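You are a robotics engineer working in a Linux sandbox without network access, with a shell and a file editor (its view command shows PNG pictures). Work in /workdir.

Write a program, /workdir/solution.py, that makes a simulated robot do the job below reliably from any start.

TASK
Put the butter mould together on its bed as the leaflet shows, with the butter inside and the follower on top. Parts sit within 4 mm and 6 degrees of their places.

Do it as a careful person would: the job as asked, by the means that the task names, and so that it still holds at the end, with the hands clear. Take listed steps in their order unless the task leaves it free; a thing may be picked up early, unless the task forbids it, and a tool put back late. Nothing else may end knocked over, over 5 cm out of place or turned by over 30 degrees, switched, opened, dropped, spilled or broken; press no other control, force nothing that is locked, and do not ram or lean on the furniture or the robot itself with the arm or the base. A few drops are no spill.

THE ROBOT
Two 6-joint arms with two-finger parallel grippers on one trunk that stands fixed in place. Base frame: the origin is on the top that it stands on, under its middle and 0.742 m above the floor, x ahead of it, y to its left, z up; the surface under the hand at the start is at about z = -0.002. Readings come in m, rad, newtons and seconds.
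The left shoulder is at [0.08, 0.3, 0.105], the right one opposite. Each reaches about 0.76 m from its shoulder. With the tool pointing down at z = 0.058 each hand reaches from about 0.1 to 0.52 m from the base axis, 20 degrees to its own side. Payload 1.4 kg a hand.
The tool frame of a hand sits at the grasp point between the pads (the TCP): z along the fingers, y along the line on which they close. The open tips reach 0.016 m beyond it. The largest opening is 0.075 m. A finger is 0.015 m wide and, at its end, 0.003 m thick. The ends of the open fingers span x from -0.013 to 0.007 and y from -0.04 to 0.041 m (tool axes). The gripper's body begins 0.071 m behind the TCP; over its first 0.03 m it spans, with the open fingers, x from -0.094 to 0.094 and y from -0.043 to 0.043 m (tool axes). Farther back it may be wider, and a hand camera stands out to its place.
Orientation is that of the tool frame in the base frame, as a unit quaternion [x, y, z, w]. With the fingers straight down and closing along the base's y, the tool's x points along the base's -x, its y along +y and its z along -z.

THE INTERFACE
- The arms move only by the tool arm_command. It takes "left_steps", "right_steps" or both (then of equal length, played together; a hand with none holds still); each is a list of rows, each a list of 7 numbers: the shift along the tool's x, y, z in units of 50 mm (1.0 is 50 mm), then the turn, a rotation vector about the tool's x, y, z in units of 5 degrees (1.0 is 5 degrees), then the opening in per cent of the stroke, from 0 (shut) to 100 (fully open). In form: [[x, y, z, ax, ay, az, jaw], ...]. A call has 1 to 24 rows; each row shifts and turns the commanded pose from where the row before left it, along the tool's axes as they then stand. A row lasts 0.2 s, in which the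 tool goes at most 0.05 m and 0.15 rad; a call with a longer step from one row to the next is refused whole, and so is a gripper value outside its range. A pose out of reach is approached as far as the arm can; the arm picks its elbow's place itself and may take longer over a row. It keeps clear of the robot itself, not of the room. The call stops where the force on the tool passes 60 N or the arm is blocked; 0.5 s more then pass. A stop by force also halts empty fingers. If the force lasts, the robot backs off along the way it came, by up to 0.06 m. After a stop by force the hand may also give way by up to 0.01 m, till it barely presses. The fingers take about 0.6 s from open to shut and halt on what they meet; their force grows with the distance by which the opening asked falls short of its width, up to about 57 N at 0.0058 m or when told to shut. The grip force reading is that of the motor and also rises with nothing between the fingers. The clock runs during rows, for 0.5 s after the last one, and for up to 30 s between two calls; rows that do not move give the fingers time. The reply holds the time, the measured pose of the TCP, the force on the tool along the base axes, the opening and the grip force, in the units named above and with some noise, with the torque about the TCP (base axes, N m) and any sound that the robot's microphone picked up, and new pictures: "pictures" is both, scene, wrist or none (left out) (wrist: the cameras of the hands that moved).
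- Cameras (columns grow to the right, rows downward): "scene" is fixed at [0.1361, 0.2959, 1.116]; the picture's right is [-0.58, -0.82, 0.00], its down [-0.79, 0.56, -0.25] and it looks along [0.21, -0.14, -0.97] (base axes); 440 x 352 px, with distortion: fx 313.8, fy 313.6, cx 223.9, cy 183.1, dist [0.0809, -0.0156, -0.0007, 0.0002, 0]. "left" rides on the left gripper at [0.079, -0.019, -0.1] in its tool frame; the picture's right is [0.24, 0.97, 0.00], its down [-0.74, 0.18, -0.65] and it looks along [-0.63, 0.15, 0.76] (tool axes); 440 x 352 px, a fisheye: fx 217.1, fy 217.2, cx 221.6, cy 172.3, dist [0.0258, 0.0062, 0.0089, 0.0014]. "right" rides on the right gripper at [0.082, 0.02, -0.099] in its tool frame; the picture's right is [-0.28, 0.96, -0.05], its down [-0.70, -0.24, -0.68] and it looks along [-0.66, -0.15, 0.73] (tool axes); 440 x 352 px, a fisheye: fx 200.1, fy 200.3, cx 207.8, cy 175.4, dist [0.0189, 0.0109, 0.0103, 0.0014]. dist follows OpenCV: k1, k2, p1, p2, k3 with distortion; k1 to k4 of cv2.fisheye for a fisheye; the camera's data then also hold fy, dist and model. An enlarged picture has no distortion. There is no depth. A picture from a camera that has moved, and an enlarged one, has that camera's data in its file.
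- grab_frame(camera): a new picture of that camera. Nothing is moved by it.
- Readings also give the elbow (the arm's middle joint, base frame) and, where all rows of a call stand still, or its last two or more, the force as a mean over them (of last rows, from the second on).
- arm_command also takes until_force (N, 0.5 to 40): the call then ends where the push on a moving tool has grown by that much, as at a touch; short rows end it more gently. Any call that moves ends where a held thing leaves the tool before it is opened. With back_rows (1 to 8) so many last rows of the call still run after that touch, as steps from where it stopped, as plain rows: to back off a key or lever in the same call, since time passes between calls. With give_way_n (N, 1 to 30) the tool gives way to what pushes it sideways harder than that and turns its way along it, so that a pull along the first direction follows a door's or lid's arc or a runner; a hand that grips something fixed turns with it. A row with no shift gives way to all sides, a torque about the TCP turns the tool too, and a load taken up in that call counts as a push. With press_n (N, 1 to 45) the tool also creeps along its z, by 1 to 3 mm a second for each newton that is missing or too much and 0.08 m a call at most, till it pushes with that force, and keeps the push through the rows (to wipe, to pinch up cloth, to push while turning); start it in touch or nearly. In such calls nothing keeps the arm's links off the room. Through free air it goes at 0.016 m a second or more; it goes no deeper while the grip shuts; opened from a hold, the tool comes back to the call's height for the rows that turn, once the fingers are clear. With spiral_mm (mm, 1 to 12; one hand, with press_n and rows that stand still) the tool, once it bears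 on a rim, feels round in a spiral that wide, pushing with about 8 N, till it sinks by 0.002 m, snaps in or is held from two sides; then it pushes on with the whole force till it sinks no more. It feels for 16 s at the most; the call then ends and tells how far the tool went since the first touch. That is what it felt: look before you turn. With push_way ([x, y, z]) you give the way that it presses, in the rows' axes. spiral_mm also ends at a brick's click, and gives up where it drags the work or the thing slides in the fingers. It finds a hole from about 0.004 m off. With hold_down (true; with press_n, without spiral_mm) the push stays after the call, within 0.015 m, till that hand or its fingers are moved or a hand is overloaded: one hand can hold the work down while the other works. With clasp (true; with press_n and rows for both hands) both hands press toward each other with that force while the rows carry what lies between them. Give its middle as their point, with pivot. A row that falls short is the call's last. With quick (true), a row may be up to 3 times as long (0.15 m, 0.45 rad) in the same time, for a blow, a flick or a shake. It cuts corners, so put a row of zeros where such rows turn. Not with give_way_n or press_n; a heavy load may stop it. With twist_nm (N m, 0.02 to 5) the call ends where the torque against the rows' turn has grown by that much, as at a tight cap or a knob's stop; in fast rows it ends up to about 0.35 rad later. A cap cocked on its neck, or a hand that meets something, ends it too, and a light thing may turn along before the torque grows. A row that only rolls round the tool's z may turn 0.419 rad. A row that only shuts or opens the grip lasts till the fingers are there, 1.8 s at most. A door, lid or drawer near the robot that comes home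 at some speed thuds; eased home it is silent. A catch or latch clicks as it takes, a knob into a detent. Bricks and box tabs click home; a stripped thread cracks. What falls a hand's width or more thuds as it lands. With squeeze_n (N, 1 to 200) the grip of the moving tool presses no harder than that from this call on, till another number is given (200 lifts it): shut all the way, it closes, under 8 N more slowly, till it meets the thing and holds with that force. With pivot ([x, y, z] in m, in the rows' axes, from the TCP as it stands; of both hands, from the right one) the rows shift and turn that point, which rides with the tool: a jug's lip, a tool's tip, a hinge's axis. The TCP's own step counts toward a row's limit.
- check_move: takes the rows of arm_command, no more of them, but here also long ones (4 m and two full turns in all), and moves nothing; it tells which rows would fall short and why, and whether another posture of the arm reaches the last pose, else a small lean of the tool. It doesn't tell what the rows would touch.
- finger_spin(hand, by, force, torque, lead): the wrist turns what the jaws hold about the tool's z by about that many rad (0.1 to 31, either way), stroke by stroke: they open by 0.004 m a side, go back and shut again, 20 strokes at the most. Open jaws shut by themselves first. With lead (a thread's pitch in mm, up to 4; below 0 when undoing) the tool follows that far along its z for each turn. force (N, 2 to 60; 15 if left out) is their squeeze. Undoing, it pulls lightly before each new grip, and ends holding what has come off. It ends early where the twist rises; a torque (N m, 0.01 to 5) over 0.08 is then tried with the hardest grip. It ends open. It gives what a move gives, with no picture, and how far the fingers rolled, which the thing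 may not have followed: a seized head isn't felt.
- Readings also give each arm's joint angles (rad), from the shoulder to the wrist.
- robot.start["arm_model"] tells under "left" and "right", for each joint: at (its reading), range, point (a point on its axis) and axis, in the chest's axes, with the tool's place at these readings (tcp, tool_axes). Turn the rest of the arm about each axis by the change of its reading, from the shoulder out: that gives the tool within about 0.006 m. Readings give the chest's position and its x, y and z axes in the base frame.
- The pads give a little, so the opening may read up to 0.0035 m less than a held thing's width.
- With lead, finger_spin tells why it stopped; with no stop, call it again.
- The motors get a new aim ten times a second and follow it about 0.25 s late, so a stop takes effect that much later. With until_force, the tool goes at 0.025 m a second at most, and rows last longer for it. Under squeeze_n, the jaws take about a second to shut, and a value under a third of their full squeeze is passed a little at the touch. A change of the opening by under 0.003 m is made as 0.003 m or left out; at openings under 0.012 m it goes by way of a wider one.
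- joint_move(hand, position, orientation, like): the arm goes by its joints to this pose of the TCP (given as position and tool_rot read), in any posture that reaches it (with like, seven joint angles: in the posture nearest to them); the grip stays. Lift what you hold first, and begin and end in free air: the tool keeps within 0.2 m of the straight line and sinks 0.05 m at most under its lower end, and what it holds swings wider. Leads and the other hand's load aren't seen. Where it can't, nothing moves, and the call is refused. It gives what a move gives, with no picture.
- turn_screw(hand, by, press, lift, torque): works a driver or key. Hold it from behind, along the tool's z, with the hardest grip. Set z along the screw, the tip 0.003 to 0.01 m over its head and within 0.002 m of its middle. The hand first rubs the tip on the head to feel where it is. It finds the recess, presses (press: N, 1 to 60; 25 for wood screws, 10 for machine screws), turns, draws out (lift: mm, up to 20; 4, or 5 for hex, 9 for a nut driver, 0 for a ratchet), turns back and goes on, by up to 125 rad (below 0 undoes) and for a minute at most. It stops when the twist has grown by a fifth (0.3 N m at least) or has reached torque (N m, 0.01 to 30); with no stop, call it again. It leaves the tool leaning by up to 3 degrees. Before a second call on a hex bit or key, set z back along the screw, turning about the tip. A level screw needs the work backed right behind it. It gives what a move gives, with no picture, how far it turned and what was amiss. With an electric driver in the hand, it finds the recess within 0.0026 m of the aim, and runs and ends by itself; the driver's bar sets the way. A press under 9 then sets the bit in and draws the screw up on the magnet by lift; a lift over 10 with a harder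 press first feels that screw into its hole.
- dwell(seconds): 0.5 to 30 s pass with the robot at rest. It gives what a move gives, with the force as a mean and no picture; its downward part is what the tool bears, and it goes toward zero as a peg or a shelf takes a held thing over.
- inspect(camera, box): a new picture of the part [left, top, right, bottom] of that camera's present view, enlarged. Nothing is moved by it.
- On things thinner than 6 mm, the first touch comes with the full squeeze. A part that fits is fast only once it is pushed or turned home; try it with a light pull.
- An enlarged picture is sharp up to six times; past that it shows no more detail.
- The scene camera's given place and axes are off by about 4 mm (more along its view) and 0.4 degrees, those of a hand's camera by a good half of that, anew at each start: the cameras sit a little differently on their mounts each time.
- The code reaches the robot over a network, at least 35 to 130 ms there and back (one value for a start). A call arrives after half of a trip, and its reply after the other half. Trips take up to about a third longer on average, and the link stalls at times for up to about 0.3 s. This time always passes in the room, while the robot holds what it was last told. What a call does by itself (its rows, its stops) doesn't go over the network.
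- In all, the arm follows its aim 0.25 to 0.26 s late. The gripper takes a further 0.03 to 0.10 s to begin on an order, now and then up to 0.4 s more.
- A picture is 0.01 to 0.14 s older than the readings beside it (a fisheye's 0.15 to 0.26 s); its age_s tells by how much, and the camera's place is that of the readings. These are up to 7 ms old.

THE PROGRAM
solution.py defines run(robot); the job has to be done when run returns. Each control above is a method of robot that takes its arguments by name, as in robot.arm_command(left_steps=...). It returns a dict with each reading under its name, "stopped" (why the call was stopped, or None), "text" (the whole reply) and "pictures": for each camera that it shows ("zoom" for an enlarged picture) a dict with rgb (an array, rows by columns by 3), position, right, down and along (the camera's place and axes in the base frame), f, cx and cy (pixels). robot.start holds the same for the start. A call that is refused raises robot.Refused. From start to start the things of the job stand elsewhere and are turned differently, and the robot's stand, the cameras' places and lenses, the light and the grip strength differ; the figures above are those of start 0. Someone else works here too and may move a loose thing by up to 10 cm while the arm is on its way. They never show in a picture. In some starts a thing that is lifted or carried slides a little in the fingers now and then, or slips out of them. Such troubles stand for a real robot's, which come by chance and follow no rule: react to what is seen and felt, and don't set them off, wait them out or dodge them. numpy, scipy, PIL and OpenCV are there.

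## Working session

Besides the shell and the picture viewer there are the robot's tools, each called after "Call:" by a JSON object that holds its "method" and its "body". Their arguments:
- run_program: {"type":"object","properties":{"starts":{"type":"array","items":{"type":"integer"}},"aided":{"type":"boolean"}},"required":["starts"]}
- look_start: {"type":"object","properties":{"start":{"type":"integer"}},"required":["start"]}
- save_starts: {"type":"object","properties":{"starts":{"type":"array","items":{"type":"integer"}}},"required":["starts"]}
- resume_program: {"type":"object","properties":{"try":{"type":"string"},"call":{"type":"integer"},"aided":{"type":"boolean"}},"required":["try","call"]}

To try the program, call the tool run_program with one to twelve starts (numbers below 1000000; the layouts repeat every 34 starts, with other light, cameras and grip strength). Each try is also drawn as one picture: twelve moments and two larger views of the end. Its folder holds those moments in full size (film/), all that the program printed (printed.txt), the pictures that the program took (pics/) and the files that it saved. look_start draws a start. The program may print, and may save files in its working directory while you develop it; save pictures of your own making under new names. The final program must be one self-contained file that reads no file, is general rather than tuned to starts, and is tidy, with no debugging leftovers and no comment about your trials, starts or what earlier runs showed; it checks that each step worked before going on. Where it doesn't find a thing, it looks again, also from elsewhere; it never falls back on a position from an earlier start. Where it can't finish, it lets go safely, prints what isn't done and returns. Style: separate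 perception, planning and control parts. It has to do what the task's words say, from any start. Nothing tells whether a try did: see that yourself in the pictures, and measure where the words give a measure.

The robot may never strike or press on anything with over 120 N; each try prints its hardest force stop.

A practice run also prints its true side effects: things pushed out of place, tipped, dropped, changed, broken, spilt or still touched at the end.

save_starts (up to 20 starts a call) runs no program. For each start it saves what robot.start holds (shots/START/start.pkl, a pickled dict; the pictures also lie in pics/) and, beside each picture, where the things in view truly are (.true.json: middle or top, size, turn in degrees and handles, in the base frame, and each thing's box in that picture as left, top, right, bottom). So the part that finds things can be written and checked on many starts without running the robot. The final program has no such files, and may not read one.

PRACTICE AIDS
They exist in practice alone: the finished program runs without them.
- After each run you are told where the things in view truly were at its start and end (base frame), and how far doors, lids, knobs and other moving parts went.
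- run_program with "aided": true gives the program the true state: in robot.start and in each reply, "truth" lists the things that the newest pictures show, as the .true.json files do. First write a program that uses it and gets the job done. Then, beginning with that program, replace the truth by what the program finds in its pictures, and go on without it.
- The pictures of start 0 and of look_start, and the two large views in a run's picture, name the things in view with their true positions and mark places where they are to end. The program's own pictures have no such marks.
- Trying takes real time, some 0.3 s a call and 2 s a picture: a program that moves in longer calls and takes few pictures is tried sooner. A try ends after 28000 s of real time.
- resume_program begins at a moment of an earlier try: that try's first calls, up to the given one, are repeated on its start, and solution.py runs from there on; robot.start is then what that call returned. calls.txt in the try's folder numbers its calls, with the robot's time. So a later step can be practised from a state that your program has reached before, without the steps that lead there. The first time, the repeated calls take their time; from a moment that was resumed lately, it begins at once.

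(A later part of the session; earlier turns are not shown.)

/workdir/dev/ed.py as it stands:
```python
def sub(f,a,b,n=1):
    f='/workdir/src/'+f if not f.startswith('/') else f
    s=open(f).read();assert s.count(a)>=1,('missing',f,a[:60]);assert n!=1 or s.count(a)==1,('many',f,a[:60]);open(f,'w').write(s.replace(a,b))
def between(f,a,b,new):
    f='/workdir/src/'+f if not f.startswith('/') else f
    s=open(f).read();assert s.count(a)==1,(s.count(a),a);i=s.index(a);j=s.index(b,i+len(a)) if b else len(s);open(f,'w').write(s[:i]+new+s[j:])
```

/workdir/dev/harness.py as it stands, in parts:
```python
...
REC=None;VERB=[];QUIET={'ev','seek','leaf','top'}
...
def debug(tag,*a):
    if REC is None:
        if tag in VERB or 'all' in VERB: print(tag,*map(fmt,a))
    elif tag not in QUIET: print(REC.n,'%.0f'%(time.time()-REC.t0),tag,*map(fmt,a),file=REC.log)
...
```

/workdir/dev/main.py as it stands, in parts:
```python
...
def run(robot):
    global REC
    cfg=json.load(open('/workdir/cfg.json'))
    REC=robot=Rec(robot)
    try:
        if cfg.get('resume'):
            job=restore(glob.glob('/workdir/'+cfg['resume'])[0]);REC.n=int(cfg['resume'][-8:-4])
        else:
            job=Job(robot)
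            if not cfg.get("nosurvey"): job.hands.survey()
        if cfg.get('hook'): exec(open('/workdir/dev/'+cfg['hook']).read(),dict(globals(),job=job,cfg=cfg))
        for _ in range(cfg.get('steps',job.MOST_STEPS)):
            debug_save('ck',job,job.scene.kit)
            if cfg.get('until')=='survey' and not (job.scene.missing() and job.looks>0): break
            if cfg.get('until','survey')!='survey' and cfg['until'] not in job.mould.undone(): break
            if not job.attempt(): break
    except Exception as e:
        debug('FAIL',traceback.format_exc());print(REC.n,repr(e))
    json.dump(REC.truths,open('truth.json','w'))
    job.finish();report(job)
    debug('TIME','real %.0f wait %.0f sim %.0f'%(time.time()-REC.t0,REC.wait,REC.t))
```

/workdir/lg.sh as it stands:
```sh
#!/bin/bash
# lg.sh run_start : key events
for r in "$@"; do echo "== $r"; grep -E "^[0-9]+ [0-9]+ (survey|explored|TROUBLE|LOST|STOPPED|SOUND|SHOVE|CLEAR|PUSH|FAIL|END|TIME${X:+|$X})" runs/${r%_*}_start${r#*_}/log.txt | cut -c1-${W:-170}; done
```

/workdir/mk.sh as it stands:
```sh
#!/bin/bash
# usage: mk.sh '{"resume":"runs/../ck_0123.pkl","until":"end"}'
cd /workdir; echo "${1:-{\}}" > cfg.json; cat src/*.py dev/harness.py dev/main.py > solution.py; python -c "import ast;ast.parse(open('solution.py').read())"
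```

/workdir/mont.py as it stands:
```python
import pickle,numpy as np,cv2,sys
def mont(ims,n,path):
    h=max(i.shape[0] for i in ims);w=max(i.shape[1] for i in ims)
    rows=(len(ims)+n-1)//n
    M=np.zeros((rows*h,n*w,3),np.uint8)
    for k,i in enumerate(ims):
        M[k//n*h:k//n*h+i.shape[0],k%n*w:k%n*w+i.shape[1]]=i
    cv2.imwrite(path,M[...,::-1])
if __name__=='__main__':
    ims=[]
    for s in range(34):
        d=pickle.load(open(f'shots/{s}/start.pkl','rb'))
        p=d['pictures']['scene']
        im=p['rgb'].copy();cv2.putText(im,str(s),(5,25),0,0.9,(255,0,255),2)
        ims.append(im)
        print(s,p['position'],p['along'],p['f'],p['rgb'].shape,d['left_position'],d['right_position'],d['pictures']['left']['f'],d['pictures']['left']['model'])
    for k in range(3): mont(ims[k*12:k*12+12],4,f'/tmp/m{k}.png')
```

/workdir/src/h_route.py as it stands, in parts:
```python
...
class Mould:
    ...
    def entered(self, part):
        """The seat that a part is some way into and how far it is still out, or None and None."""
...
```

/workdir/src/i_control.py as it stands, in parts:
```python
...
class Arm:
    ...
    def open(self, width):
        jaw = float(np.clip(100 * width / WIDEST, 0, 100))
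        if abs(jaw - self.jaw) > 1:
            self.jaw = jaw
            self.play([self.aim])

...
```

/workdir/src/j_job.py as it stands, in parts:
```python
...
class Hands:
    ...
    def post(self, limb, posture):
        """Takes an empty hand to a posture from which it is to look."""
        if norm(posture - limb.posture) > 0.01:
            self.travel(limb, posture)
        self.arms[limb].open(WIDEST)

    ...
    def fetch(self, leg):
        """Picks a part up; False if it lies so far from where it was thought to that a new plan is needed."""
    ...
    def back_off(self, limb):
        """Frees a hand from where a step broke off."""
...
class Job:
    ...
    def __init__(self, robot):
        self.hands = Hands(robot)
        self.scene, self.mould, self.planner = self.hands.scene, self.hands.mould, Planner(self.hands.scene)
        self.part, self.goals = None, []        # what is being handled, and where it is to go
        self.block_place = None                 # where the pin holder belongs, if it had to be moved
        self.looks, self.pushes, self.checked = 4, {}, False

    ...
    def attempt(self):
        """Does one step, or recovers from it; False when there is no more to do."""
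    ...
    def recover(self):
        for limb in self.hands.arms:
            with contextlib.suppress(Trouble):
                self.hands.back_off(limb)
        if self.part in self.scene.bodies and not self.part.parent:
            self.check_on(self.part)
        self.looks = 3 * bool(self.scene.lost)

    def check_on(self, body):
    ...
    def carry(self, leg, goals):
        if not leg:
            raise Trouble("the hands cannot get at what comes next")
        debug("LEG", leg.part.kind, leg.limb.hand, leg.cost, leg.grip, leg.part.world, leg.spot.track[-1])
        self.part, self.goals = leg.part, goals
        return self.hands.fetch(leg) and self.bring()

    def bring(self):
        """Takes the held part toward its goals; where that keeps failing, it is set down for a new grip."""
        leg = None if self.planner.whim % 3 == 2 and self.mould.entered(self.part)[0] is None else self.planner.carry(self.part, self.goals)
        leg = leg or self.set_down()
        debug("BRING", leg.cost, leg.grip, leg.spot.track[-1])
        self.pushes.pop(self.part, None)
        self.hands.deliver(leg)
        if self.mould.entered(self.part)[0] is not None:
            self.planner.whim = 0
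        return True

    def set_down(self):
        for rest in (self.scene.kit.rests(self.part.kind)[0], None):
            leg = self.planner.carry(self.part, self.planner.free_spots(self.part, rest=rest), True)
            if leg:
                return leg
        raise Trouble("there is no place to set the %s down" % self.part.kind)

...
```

```bash
cd /workdir && cat > /tmp/e.py <<'EOF'
exec(open('/workdir/dev/ed.py').read())
sub('j_job.py','''        self.part, self.goals = leg.part, goals
        return self.hands.fetch(leg) and self.bring()''','''        self.part, self.goals, self.offers = leg.part, goals, 0
        return self.hands.fetch(leg) and self.bring()''')
sub('j_job.py','''        leg = None if self.planner.whim % 3 == 2 and self.mould.entered(self.part)[0] is None else self.planner.carry(self.part, self.goals)
        leg = leg or self.set_down()''','''        self.offers += 1
        leg = self.planner.carry(self.part, self.goals) if self.offers < 4 or self.mould.entered(self.part)[0] is not None else None
        leg = leg or self.set_down()''')
sub('j_job.py','''        self.block_place = None   ''','''        self.offers = 0                         # how often it has been taken there with the present grip
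        self.block_place = None   ''')
sub('j_job.py','''                self.hands.back_off(limb)
        undone =''','''                self.hands.back_off(limb)
        for limb in list(self.hands.arms) * 2 if self.scene.bed else ():
            with contextlib.suppress(Trouble):
                self.hands.post(limb, np.array(self.hands.OVERVIEW[limb.hand][0]))
        undone =''')
sub('/workdir/dev/main.py','''            if not job.attempt(): break''','''            if REC.n>cfg.get('cap',2200): debug('FAIL','cap');break
            if not job.attempt(): break''')
EOF
python /tmp/e.py && ./mk.sh '{}' && cat src/b_shapes.py | sed -n 130,217p
```

```text
        solids = np.intersect1d(self.owners[front], self.owners[~front])
        if len(aimed) and len(solids):
            bounds = []
            for side, pick in ((front, np.minimum), (~front, np.maximum)):
                side = side & np.isin(self.owners, solids)
                slopes = (self.planes[side, :3] / -height[side, None]).astype(np.float32)
                bounds.append(pick.reduceat(slopes @ rays[aimed].T.astype(np.float32),
                                            np.searchsorted(self.owners[side], solids)))
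            hits = np.where(bounds[0] > np.maximum(bounds[1], 0), bounds[0], 0)
            near[aimed], material[aimed] = hits.max(0), self.materials[solids[hits.argmax(0)]]
        return near, material

    @functools.cache
    def aspects(self, ways=200, count=32):
        """Directions all round, the size seen from each, and points: in the silhouette, on edges, and on along those."""
        up, angles = np.linspace(-1, 1, 2 * ways + 1)[1::2], np.arange(ways) * 2.39996
        ways = np.column_stack([np.sqrt(1 - up ** 2) * np.cos(angles), np.sqrt(1 - up ** 2) * np.sin(angles), up])
        disc = np.sqrt(np.linspace(0, 1, 900)) * np.exp(2.39996j * np.arange(900)) * self.radius
        sizes, points = [], []
        for way in ways:
            eye, across = self.centre + 0.5 * way, unit(np.cross(way, UP))
            rays = self.centre + np.outer(disc.real, across) + np.outer(disc.imag, np.cross(way, across)) - eye
            near = self.cast(eye, rays)[0]
            fill = eye + rays[near > 0] / near[near > 0, None]
            edges, tangents = self.edges(eye)
            lengths = np.cumsum(norm(np.cross(tangents, way)) * (self.cast(eye, edges - eye)[0] < 1.002))
            shares = (np.arange(count) + 0.5) / count
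            some = np.searchsorted(lengths, shares * lengths[-1])
            sizes.append(len(fill))
            points.append([fill[(shares * len(fill)).astype(int)], edges[some], edges[some] + 0.5 * MM * tangents[some]])
        return ways, np.array(sizes) / max(sizes), np.array(points)


def about(centre, size):
    return centre - size / 2, centre + size / 2


class Frame:
    """A pose that rides on another one, or stands in the world; doubt is its covariance."""

    def __init__(self, local=None, parent=None):
        self.local, self.parent = np.eye(4) if local is None else local, parent
        self.doubt = np.zeros((6, 6))

    @property
    def world(self):
        return self.local if self.parent is None else self.parent.world @ self.local

    def lineage(self):
        return [self] + (self.parent.lineage() if self.parent else [])

    def attach(self, parent):
        self.local = self.world if parent is None else inverse(parent.world) @ self.world
        self.parent = parent


class Body(Frame):
    """A shape at a pose; misses counts the looks in a row that have not shown it where it should be."""

    misses = 0

    def __init__(self, kind, shape, local=None, parent=None):
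        super().__init__(local, parent)
        self.kind, self.shape = kind, shape

    @property
    def centre(self):
        return apply(self.world, self.shape.centre)


def gaps_to(blocks, points):
    """The distance of each point from the nearest box; below zero inside."""
    beyond = np.abs(points[:, None] - np.float32(blocks.mean(2))) - np.float32(np.ptp(blocks, axis=2) / 2)
    outside = np.maximum(beyond, 0)
    inside = np.minimum(np.maximum(np.maximum(beyond[..., 0], beyond[..., 1]), beyond[..., 2]), 0)
    return (np.sqrt(np.einsum("pbi,pbi->pb", outside, outside)) + inside).min(1)


def dots(shape, spacing=0.025, upward=None):
    """A grid of points through each of a shape's blocks; it may have another spacing upward."""
    return np.concatenate([np.stack(np.meshgrid(*(np.linspace(low, high, int((high - low) / step) + 2) for (low, high), step
                                                  in zip(block, (spacing, spacing, upward or spacing)))), -1).reshape(-1, 3)
                           for block in shape.blocks])


def gaps_between(bodies, points):
    """The distance of each point from the nearest of the bodies."""
    return np.min([gaps_to(body.shape.blocks, apply(inverse(body.world), points)) for body in bodies], 0)
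```

Call:
{"method": "run_program", "body": {"starts": [341,342,346], "aided": true}}

```text
start 341: the program ran to its end; ended at 854 s after 881 calls; force stops 0; side effects: none; picture: runs/020_start341/film.png
truly, at the start (base frame, m): long mould side middle [0.572, 0.14, 0.036], turned -109.0 degrees; short mould end middle [0.529, 0.216, 0.032], turned 71.0 degrees; tie bar middle [0.146, 0.189, 0.009], turned 151.0 degrees; brass pin middle [0.488, 0.248, 0.004], turned 151.0 degrees; long mould side middle [0.622, 0.122, 0.036], turned -109.0 degrees; short mould end middle [0.491, 0.106, 0.032], turned 71.0 degrees; tie bar middle [0.396, -0.023, 0.009], turned 98.0 degrees; brass pin middle [0.286, -0.21, 0.004], turned 149.0 degrees; butter pat middle [0.481, 0.501, 0.029], turned -140.0 degrees; knobbed follower middle [0.294, 0.483, 0.024], turned 180.0 degrees; buttermilk jug middle [0.593, -0.369, 0.101], turned 83.0 degrees; marble slab middle [0.443, 0.465, 0.001], turned -118.0 degrees; board holder middle [0.566, 0.142, 0.006], turned -109.0 degrees; pin holder middle [0.216, 0.037, 0.013], turned -49.0 degrees; butter mould leaflet middle [0.709, 0.499, 0.127], turned -108.0 degrees
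truly, at the end (base frame, m): long mould side middle [0.285, 0.216, 0.046], turned -99.0 degrees; short mould end middle [0.333, 0.27, 0.05], turned -9.0 degrees; tie bar middle [0.31, 0.125, 0.055], turned -100.0 degrees; brass pin middle [0.584, 0.307, 0.028], turned -101.0 degrees; long mould side middle [0.362, 0.204, 0.046], turned 81.0 degrees; short mould end middle [0.313, 0.15, 0.05], turned 171.0 degrees; tie bar middle [0.337, 0.295, 0.055], turned -100.0 degrees; brass pin middle [0.395, 0.285, 0.041], turned -17.0 degrees; butter pat middle [0.481, 0.501, 0.029], turned -140.0 degrees; knobbed follower middle [0.294, 0.483, 0.024], turned 180.0 degrees; marble slab middle [0.443, 0.465, 0.001], turned -118.0 degrees; buttermilk jug middle [0.593, -0.369, 0.101], turned 83.0 degrees; pin holder middle [0.216, 0.037, 0.013], turned -49.0 degrees
875 Trouble('the hands cannot get at what comes next')
Not in place: pin, butter, follower.

start 342: the program ran to its end; ended at 1182 s after 1148 calls; force stops 0; side effects: none; picture: runs/020_start342/film.png
truly, at the start (base frame, m): long mould side middle [0.378, -0.191, 0.037], turned 174.0 degrees; short mould end middle [0.444, -0.131, 0.033], turned 171.0 degrees; tie bar middle [0.403, 0.258, 0.009], turned -137.0 degrees; brass pin middle [0.255, 0.202, 0.004], turned 169.0 degrees; long mould side middle [0.372, -0.244, 0.037], turned 174.0 degrees; short mould end middle [0.327, -0.118, 0.033], turned 172.0 degrees; tie bar middle [0.148, -0.039, 0.009], turned 179.0 degrees; brass pin middle [0.1, 0.003, 0.004], turned -3.0 degrees; butter pat middle [0.679, -0.047, 0.025], turned -175.0 degrees; knobbed follower middle [0.642, 0.185, 0.025], turned -9.0 degrees; board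 holder middle [0.379, -0.184, 0.006], turned 174.0 degrees; pin holder middle [0.209, 0.082, 0.02], turned 155.0 degrees; marble slab middle [0.696, 0.046, 0.0], turned 144.0 degrees; butter mould leaflet middle [0.821, -0.248, 0.127], turned -176.0 degrees
truly, at the end (base frame, m): long mould side middle [0.419, 0.091, 0.046], turned -177.0 degrees; short mould end middle [0.484, 0.056, 0.051], turned 93.0 degrees; tie bar middle [0.509, 0.06, 0.056], turned -177.0 degrees; brass pin middle [0.165, -0.259, 0.004], turned -119.0 degrees; long mould side middle [0.423, 0.012, 0.046], turned 3.0 degrees; short mould end middle [0.359, 0.049, 0.051], turned -87.0 degrees; tie bar middle [0.333, 0.048, 0.056], turned -176.0 degrees; brass pin middle [0.09, 0.005, 0.004], turned 24.0 degrees; butter pat middle [0.679, -0.047, 0.025], turned -175.0 degrees; knobbed follower middle [0.642, 0.185, 0.025], turned -9.0 degrees; board holder middle [0.379, -0.184, 0.006], turned 174.0 degrees; pin holder middle [0.209, 0.082, 0.02], turned 155.0 degrees
1141 Trouble('the fingers do not get round the pin')
Not in place: pin, butter, follower.

start 346: the program ran to its end; ended at 787 s after 660 calls; force stops 0; side effects: none; picture: runs/020_start346/film.png
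truly, at the start (base frame, m): long mould side middle [0.528, -0.018, 0.035], turned -138.0 degrees; short mould end middle [0.528, 0.059, 0.031], turned 44.0 degrees; tie bar middle [0.32, -0.062, 0.011], turned -121.0 degrees; brass pin middle [0.428, 0.318, 0.006], turned -93.0 degrees; long mould side middle [0.559, -0.053, 0.035], turned -138.0 degrees; short mould end middle [0.451, -0.009, 0.031], turned 42.0 degrees; tie bar middle [0.22, 0.255, 0.011], turned 134.0 degrees; brass pin middle [0.113, 0.121, 0.006], turned 57.0 degrees; butter pat middle [0.58, 0.253, 0.027], turned 151.0 degrees; knobbed follower middle [0.345, 0.435, 0.024], turned -77.0 degrees; marble slab middle [0.537, 0.308, 0.004], turned -112.0 degrees; buttermilk jug middle [0.376, -0.496, 0.105], turned 65.0 degrees; board holder middle [0.524, -0.014, 0.008], turned -138.0 degrees; pin holder middle [0.055, 0.11, 0.015], turned -114.0 degrees; butter mould leaflet middle [0.811, 0.267, 0.136], turned -128.0 degrees
truly, at the end (base frame, m): long mould side middle [0.299, 0.167, 0.044], turned -126.0 degrees; short mould end middle [0.359, 0.19, 0.047], turned -36.0 degrees; tie bar middle [0.372, 0.209, 0.052], turned -126.0 degrees; brass pin middle [0.428, 0.318, 0.006], turned -93.0 degrees; long mould side middle [0.355, 0.127, 0.044], turned 54.0 degrees; short mould end middle [0.295, 0.104, 0.047], turned -36.0 degrees; tie bar middle [0.231, 0.212, 0.01], turned -122.0 degrees; brass pin middle [0.113, 0.121, 0.006], turned 57.0 degrees; butter pat middle [0.58, 0.253, 0.027], turned 151.0 degrees; knobbed follower middle [0.345, 0.435, 0.024], turned -77.0 degrees; buttermilk jug middle [0.376, -0.496, 0.105], turned 65.0 degrees; marble slab middle [0.537, 0.308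, 0.004], turned -112.0 degrees; board holder middle [0.524, -0.012, 0.008], turned -137.0 degrees
654 Trouble('the hands cannot get at what comes next')
Not in place: bar, pin, butter, follower.
```

```bash
cd /workdir && X="LEG|placed|released" W=200 ./lg.sh 020_341 020_346
```

```text
== 020_341
43 76 survey [] 1.06
43 77 LEG side right 3.22 <64.8 0.0 55.0 163.1 0.0 -76.1> <575.6 137.2 1.3 0.0 -0.4 -109.3> <287.4 214.5 11.0 -0.0 -0.0 -99.2>
118 196 placed side True [-0.86 0.27 0.43] 0.45
124 203 released side [[[-0.65 -0.01 0.15] 0.20]]
124 204 LEG side left 9.34 <2.4 -7.3 70.2 -152.5 -3.2 13.3> <625.0 119.3 1.8 -0.2 -0.1 -109.1> <110.0 20.0 -3.8 0.0 0.0 120.0>
209 322 placed side True [-0.11 -0.80 0.04] 0.49
215 328 released side [[[-0.06 -0.19 -0.14] 0.49]]
215 330 LEG end left 3.82 <-6.6 0.0 51.1 -0.0 -160.0 -0.0> <531.0 215.0 -1.0 0.5 -0.6 -109.8> <110.0 -70.0 -3.8 0.0 0.0 15.0>
260 379 placed end True [-0.28 1.14 0.68] 0.23
265 384 released end []
265 384 LEG end left 0.04 <2.4 -0.0 51.0 -179.3 0.0 15.7> <109.5 -69.4 -3.9 -0.4 0.3 15.1> <336.1 268.1 20.5 0.0 0.0 170.8>
325 460 placed end True [0.35 -0.65 -1.52] 1.39
330 465 released end [[[-0.03 -0.45 -0.27] 0.25]]
330 465 LEG end right 4.01 <6.8 -0.0 47.6 -163.1 0.0 76.1> <486.2 109.9 0.5 -0.3 0.5 -110.7> <110.0 -100.0 -3.8 -0.0 -0.0 -150.0>
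386 525 placed end True [0.26 1.04 -1.14] 0.43
392 529 released end []
392 529 LEG end left 0.04 <-2.4 0.0 51.0 0.0 170.0 0.0> <110.9 -101.0 -5.0 1.0 -0.1 -150.0> <316.6 148.1 20.5 0.0 0.0 -9.2>
452 606 placed end True [-1.40 0.86 -0.65] 0.67
457 611 released end [[[-1.03 1.43 -0.32] 0.96]]
457 612 LEG bar left 1.08 <-2.1 0.0 20.7 0.0 180.0 0.0> <178.1 240.6 -4.7 -0.0 -0.6 -118.8> <221.3 137.6 43.5 0.0 0.0 -9.2>
514 691 placed bar True [-0.26 0.17 -0.30] 2.32
520 696 released bar [[[-32.13 0.35 0.88] 1.69]]
520 697 PUSH bar 32.13 left 0.50
542 721 LEG bar right 8.05 <2.6 0.0 19.8 177.3 0.0 -31.3> <458.8 -17.2 -4.3 -0.4 -0.5 -172.3> <139.7 -137.5 -3.8 0.0 0.0 -60.0>
586 775 placed bar True [0.26 0.61 1.67] 0.51
592 780 released bar []
592 781 LEG bar left 5.15 <0.0 3.1 31.7 110.4 -110.4 29.6> <142.4 -135.3 -4.8 -0.4 -0.4 -61.0> <263.7 306.0 43.5 0.0 0.0 -9.2>
650 866 placed bar True [1.14 0.76 -0.91] 0.42
656 872 released bar [[[-30.65 0.31 0.62] 0.96]]
656 873 PUSH bar 30.65 left 0.60
681 903 LEG pin left 2.78 <8.8 -0.0 4.9 -159.7 0.0 83.1> <498.7 267.4 6.2 -72.3 -65.7 -99.7> <371.2 113.2 92.9 -2.2 0.5 -174.2>
710 932 STOPPED stopped in row 9 (left hand): the held thing left the tool; the commanded pose is now the measured one
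710 932 TROUBLE stopped in row 9 (left hand): the held thing left the tool; the commanded pose is now the measured one
711 933 LOST pin <545.2 243.8 208.5 -34.3 -56.7 -138.4>
742 956 explored []
742 956 LEG pin left 3.45 <6.4 0.0 7.8 -0.0 -135.0 -0.0> <299.4 -192.4 4.5 -81.7 -53.7 -89.1> <399.0 284.0 92.9 1.6 0.8 110.7>
798 1017 placed pin True [0.05 1.38 -1.98] 0.32
804 1023 released pin [[[1.16 0.82 0.28] 0.25]]
804 1023 TROUBLE the hands cannot get at what comes next
813 1032 TROUBLE the hands cannot get at what comes next
821 1038 TROUBLE the hands cannot get at what comes next
828 1043 TROUBLE the hands cannot get at what comes next
835 1049 TROUBLE the hands cannot get at what comes next
843 1056 TROUBLE the hands cannot get at what comes next
851 1062 TROUBLE the hands cannot get at what comes next
859 1068 TROUBLE the hands cannot get at what comes next
867 1074 TROUBLE the hands cannot get at what comes next
875 1080 FAIL Traceback (most recent call last):
881 1087 END <326.4 208.1 19.4 -0.0 -0.0 -99.2> 1.06 sid 0.3/0.2 sid 0.5/0.2 end 0.4/0.4 end 1.0/0.5 bar 0.6/0.8 bar 1.2/0.5 pin 1.5/0.3
881 1087 TIME real 1087 wait 940 sim 854
== 020_346
43 73 survey [] 0.94
43 74 LEG side right 0.68 <5.9 0.0 46.8 169.1 0.0 -61.6> <533.8 -17.7 0.8 0.3 -0.5 -138.4> <302.8 169.8 9.5 -0.0 -0.0 -126.2>
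112 186 placed side True [0.72 0.14 1.86] 1.51
118 193 released side [[[0.48 -0.53 -0.13] 0.19]]
118 193 LEG side right 3.57 <5.9 0.0 46.8 169.1 0.0 -61.6> <565.1 -53.0 1.3 0.2 -0.1 -138.4> <140.0 -40.0 -3.7 -0.0 -0.0 -150.0>
165 254 placed side True [-0.74 -1.76 0.61] 0.45
171 260 released side []
171 260 LEG side left 0.34 <1.0 0.0 49.3 180.0 0.0 0.0> <139.5 -38.1 -3.7 0.3 -0.4 -149.6> <358.9 128.8 9.5 0.0 0.0 53.8>
235 340 placed side True [-0.56 0.05 0.28] 0.07
241 347 released side [[[-0.61 0.22 0.10] 0.73]]
241 347 LEG end left 2.86 <4.9 -2.4 58.7 -164.5 -3.9 44.1> <534.4 59.9 0.6 0.1 0.0 -135.9> <363.0 192.7 17.9 0.0 0.0 143.8>
318 440 placed end True [-0.48 -1.30 -1.11] 0.92
323 444 released end [[[0.82 -0.03 0.06] 1.78]]
323 444 LEG end right 3.20 <3.7 -0.0 45.6 -177.3 0.0 31.3> <456.6 -8.7 1.0 0.1 -0.4 -138.4> <170.0 -70.0 -3.7 -0.0 -0.0 -180.0>
372 495 placed end True [-0.44 -1.77 -1.20] 0.16
378 499 released end []
378 500 LEG end left 0.04 <2.4 -0.0 46.2 -179.3 0.0 15.7> <138.9 17.8 -5.6 -0.5 0.1 -0.2> <298.8 104.8 17.9 0.0 0.0 143.8>
436 573 placed end True [-0.40 -0.50 -0.34] 0.93
442 579 released end [[[-0.38 1.02 -0.49] 0.30]]
442 579 LEG bar left 1.14 <-1.9 0.0 19.3 0.0 180.0 0.0> <277.2 -34.7 -4.3 -0.2 -0.3 -31.0> <310.2 259.6 38.4 0.0 0.0 -36.2>
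497 645 placed bar True [-0.60 0.04 0.18] 0.84
502 650 released bar [[[-29.27 -0.45 0.71] 1.47]]
502 650 PUSH bar 29.27 left 0.50
526 677 LEG bar left 2.06 <0.0 -1.0 29.6 127.3 -127.3 0.0> <262.8 295.3 -4.2 0.3 -1.0 -135.9> <219.5 135.4 38.4 0.0 0.0 -36.2>
552 706 STOPPED stopped in row 8 (left hand): the held thing left the tool; the commanded pose is now the measured one
552 706 TROUBLE stopped in row 8 (left hand): the held thing left the tool; the commanded pose is now the measured one
553 706 LOST bar <241.1 258.2 99.0 3.8 -9.2 -103.5>
590 739 explored []
590 755 TROUBLE the hands cannot get at what comes next
598 792 TROUBLE the hands cannot get at what comes next
606 826 TROUBLE the hands cannot get at what comes next
614 860 TROUBLE the hands cannot get at what comes next
622 891 TROUBLE the hands cannot get at what comes next
630 922 TROUBLE the hands cannot get at what comes next
638 952 TROUBLE the hands cannot get at what comes next
646 982 TROUBLE the hands cannot get at what comes next
654 996 FAIL Traceback (most recent call last):
660 1003 END <331.1 149.1 17.0 -0.0 -0.0 -126.2> 0.94 sid 0.6/0.3 sid 0.6/0.4 end 1.2/0.9 end 0.9/0.4 bar 1.1/0.4
660 1003 TIME real 1003 wait 766 sim 787
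```

```bash
cd /workdir && X="LEG|placed" W=150 ./lg.sh 020_342
```

```text
== 020_342
43 76 survey [] 1.06
43 76 LEG side right 1.20 <31.5 0.0 53.2 173.9 0.0 -46.6> <383.0 -183.0 2.0 -0.2 0.5 173.4> <424.3 97.1 12.0 -0.0 -0.0 -176.9>
103 174 placed side False [-1.31 10.06 11.04] 10.63
137 218 placed side False [-2.08 7.18 11.39] 11.28
138 221 TROUBLE the side does not go in
189 282 placed side False [-0.95 -0.42 6.06] 1.53
232 333 placed side True [-0.50 -0.76 1.69] 0.14
238 340 LEG side right 2.97 <1.0 0.0 54.8 180.0 0.0 0.0> <376.2 -236.0 2.3 0.0 -0.0 173.4> <200.0 -160.0 -2.9 -0.0 -0.0 -105.0>
283 394 placed side True [-0.40 0.43 -0.46] 0.24
289 400 LEG side left 0.46 <-4.9 0.0 53.2 0.0 150.0 0.0> <200.5 -160.0 -3.2 -0.0 -0.1 -104.8> <428.6 18.5 12.0 0.0 0.0 3.1>
355 473 placed side True [-0.49 0.67 0.08] 0.29
361 479 LEG end right 0.35 <3.7 -0.0 50.8 -177.3 0.0 31.3> <332.1 -110.6 1.9 -0.0 0.0 172.0> <364.4 54.8 21.5 0.0 0.0 -86.9>
431 556 placed end True [0.16 1.34 -1.02] 0.83
437 562 LEG end left 1.96 <-2.6 0.0 49.1 -169.1 0.0 61.6> <448.6 -124.8 2.5 -0.2 1.2 170.8> <487.6 61.6 21.5 0.0 0.0 93.1>
516 655 placed end True [0.52 0.88 0.98] 0.69
521 660 LEG bar left 0.59 <-10.2 0.0 21.3 0.0 150.0 0.0> <155.7 29.3 -3.6 -0.2 -0.4 -91.0> <335.9 114.6 44.7 0.0 0.0 -86.9>
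578 729 placed bar True [0.21 -0.71 -0.20] 0.39
584 735 LEG bar left 1.55 <-10.2 0.0 21.3 0.0 150.0 0.0> <367.1 308.5 -3.2 -0.7 0.1 -47.2> <510.1 124.1 44.7 0.0 0.0 -86.9>
648 819 placed bar True [-2.30 -0.69 -0.84] 0.43
654 827 LEG pin right 2.16 <7.6 0.0 6.6 -0.0 -125.0 -0.0> <105.1 -12.4 7.3 60.7 -65.0 69.8> <342.6 -6.4 94.5 1.2 1.0 -71.9>
660 838 TROUBLE the pin is not where it was
669 850 LEG pin left 3.36 <8.2 0.0 5.9 -0.0 -120.0 -0.0> <265.9 230.0 7.9 -70.7 -58.2 -81.5> <516.8 3.1 94.5 0.5 2.0 -146.9>
722 931 placed pin False [-13.35 -46.42 15.69] 7.99
756 982 placed pin False [-5.33 -40.64 -3.67] 5.27
757 985 TROUBLE the pin does not go in
800 1051 placed pin False [-7.78 -7.32 26.17] 6.43
834 1094 placed pin False [-7.47 -7.70 26.18] 6.49
835 1097 TROUBLE the pin does not go in
878 1159 placed pin False [-7.63 -7.36 26.22] 6.35
912 1207 placed pin False [-6.05 -7.72 26.17] 6.02
913 1210 TROUBLE the pin does not go in
959 1283 placed pin True [0.69 1.14 -0.07] 2.02
965 1289 PUSH bar 3.73 left 2.55
990 1319 TROUBLE the bar is not where it was
1003 1332 LOST bar <494.2 136.7 28.5 -0.3 1.0 -87.9>
1031 1358 explored []
1031 1360 LEG pin right 2.83 <8.8 -2.4 4.1 -148.4 19.5 85.7> <154.6 -233.8 7.2 -49.7 -65.7 -11.7> <516.7 3.6 75.4 1.2 1.0 -71.9>
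1053 1392 TROUBLE the fingers do not get round the pin
1063 1402 LEG pin right 1.94 <8.8 -2.4 4.1 -148.4 19.5 85.7> <154.9 -233.3 7.5 -49.5 -65.7 -11.6> <516.7 3.6 75.4 1.2 1.0 -71.9>
1086 1423 TROUBLE the fingers do not get round the pin
1097 1435 LEG pin right 2.58 <8.8 -2.4 4.1 -148.4 19.5 85.7> <154.7 -233.3 7.6 -49.6 -65.7 -11.6> <342.5 -5.9 75.4 1.2 1.0 -71.9>
1100 1440 STOPPED stopped in row 7 (right hand): the arm was blocked (upper arm on something outside); the commanded pose is now the measured one
1100 1440 TROUBLE stopped in row 7 (right hand): the arm was blocked (upper arm on something outside); the commanded pose is now the measured one
1110 1456 LEG pin right 2.19 <8.8 -2.4 4.1 -148.4 19.5 85.7> <155.1 -232.9 8.2 -49.6 -65.5 -11.7> <342.5 -5.9 75.4 1.2 1.0 -71.9>
1131 1477 TROUBLE the fingers do not get round the pin
1141 1490 FAIL Traceback (most recent call last):
1148 1501 END <426.4 58.2 20.5 -0.0 -0.0 -176.9> 1.06 sid 0.5/0.2 sid 1.0/1.0 end 0.4/0.6 end 1.0/0.3 bar 1.1/0.9 bar 2.8/0.3
1148 1501 TIME real 1501 wait 1333 sim 1182
```

```bash
cd /workdir && awk '$1>=56 && $1<=104' runs/020_start342/log.txt | grep -E " (aim|glide|ease|wiggle|look|shut|placed) " | cut -c1-170
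```

```text
56 111 look side  4 0.56 1033 0.66 0.93 all 0.60 body [-0.04 0.11 -0.03 0.08 0.02 -0.01] hand [-0.61 -0.51 -0.54 0.09 0.07 0.12]
57 113 aim right 4 [-0.02 0.45 0.07 -0.20 -0.00 0.10]
57 113 glide [0.51 1.06 -0.18 -0.05 -0.12 0.16] [0.00 0.00 0.00 0.00 0.00 0.00] [0.10 0.70 -0.40]
58 115 aim right 3 [-0.06 0.41 0.00 -0.02 -0.09 -0.03]
59 116 aim right 1 [-0.06 0.41 0.00 -0.02 -0.09 -0.03]
59 116 shut 16.80 54.20
60 118 aim right 5 [-0.02 -0.46 -0.18 0.27 0.04 0.09]
61 120 aim right 2 [0.00 -0.21 -0.12 -0.17 0.03 -0.06]
61 120 glide [1.27 0.75 0.24 0.04 -0.56 0.14] [4.17 0.65 8.00 0.46 -1.50 -0.29] [0.90 1.30 -1.10]
65 123 look side held 4 0.57 1252 0.78 0.92 all 0.60 body [1.42 1.00 -3.54 -0.12 -1.87 -0.07] hand [0.60 0.72 -0.23 0.03 0.11 -0.25]
66 129 aim right 16 [0.24 0.31 0.07 -0.47 -0.02 0.26]
70 132 look side held 4 0.66 1271 0.94 0.92 all 0.62 body [0.03 -0.03 0.06 0.07 -0.03 0.01] hand [-2.69 -4.07 1.57 0.68 0.18 -0.03]
71 134 aim right 2 [0.09 -0.15 0.63 -0.84 -0.16 0.13]
71 134 glide [0.18 -1.32 0.96 0.21 -0.09 0.03] [0.00 0.00 0.00 0.00 0.00 0.00] [-0.60 -0.30 -2.20]
72 136 aim right 3 [-0.08 -0.23 0.77 -0.78 -0.34 -0.10]
72 136 glide [0.79 -0.81 -0.06 0.05 0.00 0.11] [0.00 0.00 0.00 0.00 0.00 0.00] [0.80 1.70 -1.50]
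76 139 look side held 4 0.66 1289 0.97 0.92 all 0.64 body [0.04 0.14 -0.04 0.07 -0.05 -0.05] hand [0.11 -0.73 0.55 0.04 0.07 -0.08]
77 141 aim right 2 [-0.09 -0.33 0.17 -0.21 -0.33 -0.06]
78 142 aim right 2 [-0.11 -0.52 -0.05 -0.19 -0.42 -0.17]
79 143 aim right 2 [-0.12 -0.71 0.05 -0.29 -0.33 -0.18]
80 144 aim right 2 [0.00 -0.34 -0.24 0.27 -0.16 -0.09]
81 145 aim right 2 [0.04 -0.09 -0.29 0.09 0.04 -0.04]
82 146 aim right 2 [-0.03 0.02 0.01 -0.20 -0.11 -0.12]
82 146 glide [0.06 -0.28 -2.29 -0.05 0.15 0.06] [0.69 0.52 0.86 -0.18 -0.12 -0.06] [-0.10 -0.10 -1.90]
83 148 aim right 2 [-0.03 0.13 0.42 -0.38 -0.09 -0.12]
83 148 ease 1 2 [-0.54 -0.85 -3.03 -0.25 0.18 -0.02] [-0.54 -0.85 -3.03 -0.25 0.18 -0.02] [-0.30 0.70 -0.90]
84 149 aim right 3 [0.01 0.23 -0.05 0.04 -0.09 -0.12]
85 150 aim right 2 [0.02 0.36 -0.56 0.50 -0.08 -0.04]
86 151 aim right 2 [-0.02 0.50 -1.10 0.96 -0.12 -0.12]
86 151 ease 2 2 [0.81 0.10 1.45 -0.03 0.06 -0.06] [0.09 0.24 0.71 -0.40 0.33 0.01] [-0.50 0.10 -1.80]
87 153 aim right 3 [-0.32 0.44 -0.92 0.54 -0.36 -0.45]
88 154 aim right 2 [-0.28 0.19 -0.34 -0.06 -0.34 -0.51]
88 154 ease 1 1 [-0.25 0.04 -0.29 0.17 -0.21 0.08] [2.03 -0.72 0.63 -0.23 0.24 0.11] [-1.30 -0.80 -1.80]
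89 155 aim right 2 [-0.01 -0.16 0.63 -0.92 0.65 -0.26]
90 156 aim right 2 [-0.00 -0.19 0.50 -0.72 0.89 -0.13]
91 157 aim right 2 [0.03 -0.21 0.39 -0.55 1.17 0.05]
91 157 ease 1 1 [0.40 -0.48 0.83 -0.07 -0.10 -0.28] [2.32 -2.38 0.83 -0.40 -0.90 -0.82] [-1.20 0.20 -0.70]
92 159 aim right 3 [-0.25 -0.72 0.88 -0.29 0.81 -0.08]
93 160 aim right 2 [-0.43 -0.57 0.16 0.99 0.53 -0.18]
94 162 aim right 2 [-0.32 -0.18 -0.33 1.38 0.65 -0.28]
94 162 ease 1 1 [-0.21 -0.72 -1.03 -0.35 0.10 0.14] [0.78 -6.00 0.95 -1.27 0.14 -0.60] [-1.20 0.00 -2.60]
95 163 aim right 3 [0.11 0.49 -0.03 0.42 0.56 -0.25]
96 164 aim right 3 [0.37 0.84 0.71 -0.79 0.32 -0.39]
97 166 aim right 2 [0.50 1.24 0.83 -1.09 0.08 -0.01]
97 166 ease 1 1 [-1.13 1.91 -5.70 0.17 0.36 -0.06] [-3.51 2.22 -8.00 -0.94 0.59 0.31] [0.00 -1.40 5.50]
98 169 aim right 14 [0.16 1.14 1.21 -0.97 -0.18 0.76]
98 169 wiggle [-0.73 -0.59 -7.40 0.42 0.91 -0.89] [0.60 -0.70 2.10]
99 171 aim right 3 [-0.00 0.04 0.05 -0.49 -0.15 -0.00]
103 174 look side held 4 0.67 1271 0.95 0.92 all 0.64 body [-0.04 -0.07 -0.04 -0.06 -0.00 -0.01] hand [-0.43 -0.25 0.46 0.06 -0.05 0.08]
103 174 placed side False [-1.31 10.06 11.04] 10.63
104 177 aim right 4 [0.22 0.45 -0.65 0.14 0.48 0.11]
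104 177 glide [-0.28 0.12 0.08 -0.51 -0.28 -0.11] [0.00 0.00 0.00 0.00 0.00 0.00] [-0.60 -1.80 -1.90]
```

```bash
cd /workdir && cat dev/tr.py dev/look.py dev/lib.py
```

```text
# tr.py 018_343 side 120 140 : truth track (changes only)
import json,sys
r,k,a,b=sys.argv[1:5];T=json.load(open('/workdir/runs/%s_start%s/truth.json'%tuple(r.split('_'))));last=None
for n,t in T:
    if int(a)<=n<=int(b) and t:
        o=[(*[round(v*1000) for v in x['centre']],round(x['yaw']),x['tilt']) for x in t if k in x['name']]
        if o!=last: print(n,o)
        last=o
# usage: look.py run_dir n1 n2 ...   (re-measures saved looks, draws overlays)
exec(open('/workdir/dev/lib.py').read())
VERB+=os.environ.get('V','').split();ims=[]
for n in sys.argv[1:]:
    if '_' in n: RUN=n;continue
    S,b,limb,doubt,P=restore(min(glob.glob('runs/%s_start%s/look_*'%tuple(RUN.split('_'))),key=lambda f:abs(int(f[-8:-4])-int(n))))
    t=time.time();ok=S.measure(b,limb,doubt,P) if not os.environ.get('RAW') else 0;print(n,ok,'%.1fs'%(time.time()-t),fmt(inverse(S.bed.local)@b.world))
    row=[draw(p,[b]+[m for m in S.marks() if m is not b],S.bodies,1,text=n) for p in P]
    ims+=row+[row[0]*0]*(4-len(row))
mont(ims,4,'/tmp/a.png')
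import sys,glob,pickle,json,time,os
sys.path.insert(0,'/workdir')
for f in sorted(glob.glob('/workdir/src/*.py'))+['/workdir/dev/harness.py']: exec(compile(open(f).read(),f,'exec'))
from mont import mont
VERB+=os.environ.get('V','').split()
def draw(pic,bodies,others=(),k=2,gain=1.3,text=None):
    o=Outline(pic,bodies,others,2.0)
    im=cv2.resize(np.clip(pic.rgb*gain,0,255).astype(np.uint8),None,fx=k,fy=k,interpolation=cv2.INTER_CUBIC)
    cols=[(0,255,0),(0,255,255),(255,0,255),(255,255,255),(80,140,255),(255,0,0)]
    for p,i in zip(o.pixels,o.owner):
        x,y=np.rint((p+0.5)*k-0.5).astype(int); im[y,x]=cols[i%6]
        if k>1: im[y,x+1]=cols[i%6]
    if text: cv2.putText(im,text,(4,16),0,0.5,(255,255,0),1)
    return im
def saved(run,n,tag='look'): return restore(min(glob.glob('/workdir/runs/%s_start%s/%s_*'%(*run.split('_'),tag)),key=lambda f:abs(int(f[-8:-4])-int(n))))
def crop(p,b,others,k=3,size=420,text=None):
    im=np.pad(draw(p,[b],others,k),((size,size),(size,size),(0,0)));u=np.clip(np.int32(p.project(b.centre)*k),0,p.size*k)+size//2;im=im[u[1]:u[1]+size,u[0]:u[0]+size].copy()
    if text: cv2.putText(im,text,(4,16),0,0.5,(255,255,0),1)
    return im
```

```bash
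cd /workdir && export OMP_NUM_THREADS=1 OPENBLAS_NUM_THREADS=1 && python dev/look.py 020_342 76 103 189 && python dev/tr.py 020_342 side 66 240 && grep -E " BRING " runs/020_start342/log.txt | head -3
```

```text
76 True 0.8s <3.8 -42.1 8.4 -13.8 -1.6 -0.1>
103 True 0.8s <-1.7 -35.3 3.1 -10.6 0.7 0.9>
189 True 0.8s <-1.9 -39.1 -2.4 0.3 1.5 -0.1>
66 [(421, 79, 79, -177, 13), (372, -244, 37, 174, 0)]
71 [(417, 86, 77, -177, 14), (372, -244, 37, 174, 0)]
72 [(417, 86, 62, -177, 14), (372, -244, 37, 174, 0)]
77 [(417, 86, 60, -177, 14), (372, -244, 37, 174, 0)]
78 [(416, 85, 60, -177, 14), (372, -244, 37, 174, 0)]
79 [(416, 87, 62, -176, 14), (372, -244, 37, 174, 0)]
80 [(417, 88, 66, -176, 15), (372, -244, 37, 174, 0)]
81 [(416, 86, 65, -176, 14), (372, -244, 37, 174, 0)]
82 [(417, 86, 66, -177, 14), (372, -244, 37, 174, 0)]
83 [(418, 87, 64, -177, 14), (372, -244, 37, 174, 0)]
84 [(417, 86, 55, -177, 14), (372, -244, 37, 174, 0)]
87 [(419, 88, 57, -176, 14), (372, -244, 37, 174, 0)]
88 [(421, 87, 57, -176, 14), (372, -244, 37, 174, 0)]
89 [(421, 87, 55, -176, 14), (372, -244, 37, 174, 0)]
90 [(420, 87, 53, -176, 14), (372, -244, 37, 174, 0)]
92 [(420, 84, 53, -177, 14), (372, -244, 37, 174, 0)]
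93 [(420, 83, 53, -177, 15), (372, -244, 37, 174, 0)]
94 [(419, 82, 55, -177, 15), (372, -244, 37, 174, 0)]
95 [(422, 77, 56, -177, 11), (372, -244, 37, 174, 0)]
96 [(422, 78, 56, -177, 11), (372, -244, 37, 174, 0)]
97 [(422, 79, 57, -177, 11), (372, -244, 37, 174, 0)]
98 [(422, 82, 58, -176, 11), (372, -244, 37, 174, 0)]
99 [(421, 81, 57, -176, 11), (372, -244, 37, 174, 0)]
104 [(416, 94, 79, -177, 1), (372, -244, 37, 174, 0)]
109 [(415, 89, 74, -176, 13), (372, -244, 37, 174, 0)]
110 [(416, 86, 77, -176, 14), (372, -244, 37, 174, 0)]
111 [(417, 87, 67, -176, 14), (372, -244, 37, 174, 0)]
112 [(416, 86, 62, -177, 14), (372, -244, 37, 174, 0)]
113 [(416, 87, 64, -176, 14), (372, -244, 37, 174, 0)]
118 [(416, 87, 63, -176, 14), (372, -244, 37, 174, 0)]
119 [(416, 87, 60, -176, 14), (372, -244, 37, 174, 0)]
120 [(416, 87, 57, -176, 14), (372, -244, 37, 174, 0)]
121 [(421, 86, 55, -176, 14), (372, -244, 37, 174, 0)]
122 [(421, 87, 57, -176, 14), (372, -244, 37, 174, 0)]
123 [(421, 87, 55, -176, 14), (372, -244, 37, 174, 0)]
124 [(420, 86, 53, -176, 15), (372, -244, 37, 174, 0)]
125 [(420, 86, 53, -176, 14), (372, -244, 37, 174, 0)]
126 [(420, 83, 52, -177, 14), (372, -244, 37, 174, 0)]
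128 [(420, 83, 54, -177, 15), (372, -244, 37, 174, 0)]
129 [(421, 78, 57, -177, 12), (372, -244, 37, 174, 0)]
130 [(421, 79, 57, -177, 11), (372, -244, 37, 174, 0)]
132 [(422, 84, 57, -176, 11), (372, -244, 37, 174, 0)]
133 [(422, 84, 58, -176, 11), (372, -244, 37, 174, 0)]
138 [(416, 94, 79, -177, 0), (372, -244, 37, 174, 0)]
145 [(415, 89, 79, -176, 14), (372, -244, 37, 174, 0)]
146 [(415, 88, 78, -176, 14), (372, -244, 37, 174, 0)]
150 [(416, 87, 78, -176, 14), (372, -244, 37, 174, 0)]
151 [(418, 86, 66, -177, 14), (372, -244, 37, 174, 0)]
152 [(418, 86, 65, -176, 14), (372, -244, 37, 174, 0)]
153 [(418, 86, 64, -176, 14), (372, -244, 37, 174, 0)]
158 [(417, 85, 61, -177, 14), (372, -244, 37, 174, 0)]
159 [(416, 85, 61, -177, 14), (372, -244, 37, 174, 0)]
160 [(417, 86, 63, -177, 14), (372, -244, 37, 174, 0)]
161 [(418, 86, 64, -177, 14), (372, -244, 37, 174, 0)]
163 [(417, 86, 63, -177, 14), (372, -244, 37, 174, 0)]
164 [(417, 85, 58, -177, 14), (372, -244, 37, 174, 0)]
165 [(417, 86, 58, -177, 14), (372, -244, 37, 174, 0)]
166 [(418, 86, 58, -177, 14), (372, -244, 37, 174, 0)]
167 [(419, 86, 55, -176, 14), (372, -244, 37, 174, 0)]
168 [(421, 87, 56, -176, 14), (372, -244, 37, 174, 0)]
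169 [(421, 87, 54, -176, 14), (372, -244, 37, 174, 0)]
170 [(420, 87, 53, -177, 14), (372, -244, 37, 174, 0)]
171 [(420, 86, 53, -177, 15), (372, -244, 37, 174, 0)]
172 [(420, 83, 52, -177, 15), (372, -244, 37, 174, 0)]
174 [(420, 83, 56, -177, 12), (372, -244, 37, 174, 0)]
175 [(420, 83, 55, -177, 12), (372, -244, 37, 174, 0)]
176 [(420, 84, 55, -177, 12), (372, -244, 37, 174, 0)]
177 [(420, 87, 54, -177, 6), (372, -244, 37, 174, 0)]
178 [(420, 91, 54, -177, 1), (372, -244, 37, 174, 0)]
181 [(420, 91, 53, -177, 1), (372, -244, 37, 174, 0)]
184 [(420, 92, 53, -177, 1), (372, -244, 37, 174, 0)]
190 [(416, 93, 79, -177, 0), (372, -244, 37, 174, 0)]
195 [(415, 90, 75, -176, 14), (372, -244, 37, 174, 0)]
196 [(414, 87, 77, -176, 14), (372, -244, 37, 174, 0)]
197 [(415, 87, 69, -176, 14), (372, -244, 37, 174, 0)]
198 [(417, 88, 63, -176, 14), (372, -244, 37, 174, 0)]
203 [(416, 87, 63, -176, 14), (372, -244, 37, 174, 0)]
204 [(416, 85, 61, -177, 14), (372, -244, 37, 174, 0)]
205 [(417, 86, 62, -177, 14), (372, -244, 37, 174, 0)]
206 [(417, 86, 62, -176, 14), (372, -244, 37, 174, 0)]
207 [(417, 87, 62, -176, 14), (372, -244, 37, 174, 0)]
208 [(416, 86, 62, -176, 14), (372, -244, 37, 174, 0)]
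209 [(418, 87, 59, -177, 14), (372, -244, 37, 174, 0)]
210 [(417, 86, 57, -177, 14), (372, -244, 37, 174, 0)]
211 [(421, 86, 59, -177, 15), (372, -244, 37, 174, 0)]
212 [(421, 87, 57, -176, 14), (372, -244, 37, 174, 0)]
213 [(420, 87, 54, -176, 14), (372, -244, 37, 174, 0)]
214 [(420, 87, 53, -176, 14), (372, -244, 37, 174, 0)]
216 [(420, 84, 53, -177, 15), (372, -244, 37, 174, 0)]
217 [(420, 83, 52, -177, 15), (372, -244, 37, 174, 0)]
219 [(421, 78, 56, -177, 12), (372, -244, 37, 174, 0)]
220 [(421, 79, 56, -177, 12), (372, -244, 37, 174, 0)]
221 [(421, 79, 57, -177, 11), (372, -244, 37, 174, 0)]
222 [(420, 86, 49, -177, 11), (372, -244, 37, 174, 0)]
223 [(420, 88, 48, -177, 6), (372, -244, 37, 174, 0)]
224 [(420, 91, 48, -177, 1), (372, -244, 37, 174, 0)]
226 [(420, 91, 47, -177, 0), (372, -244, 37, 174, 0)]
227 [(419, 91, 47, -177, 0), (372, -244, 37, 174, 0)]
228 [(420, 92, 48, -177, 0), (372, -244, 37, 174, 0)]
233 [(420, 92, 46, -176, 0), (372, -244, 37, 174, 0)]
65 123 BRING 0.61 <32.0 -0.2 55.6 -173.0 0.3 49.4> <424.3 97.1 12.0 -0.0 -0.0 -176.9>
144 226 BRING 0.90 <32.0 -0.2 55.7 -173.0 0.1 49.6> <424.3 97.1 12.0 -0.0 -0.0 -176.9>
260 366 BRING 2.97 <1.2 -0.1 55.8 -179.9 -0.1 0.1> <200.0 -160.0 -2.9 -0.0 -0.0 -105.0>
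```

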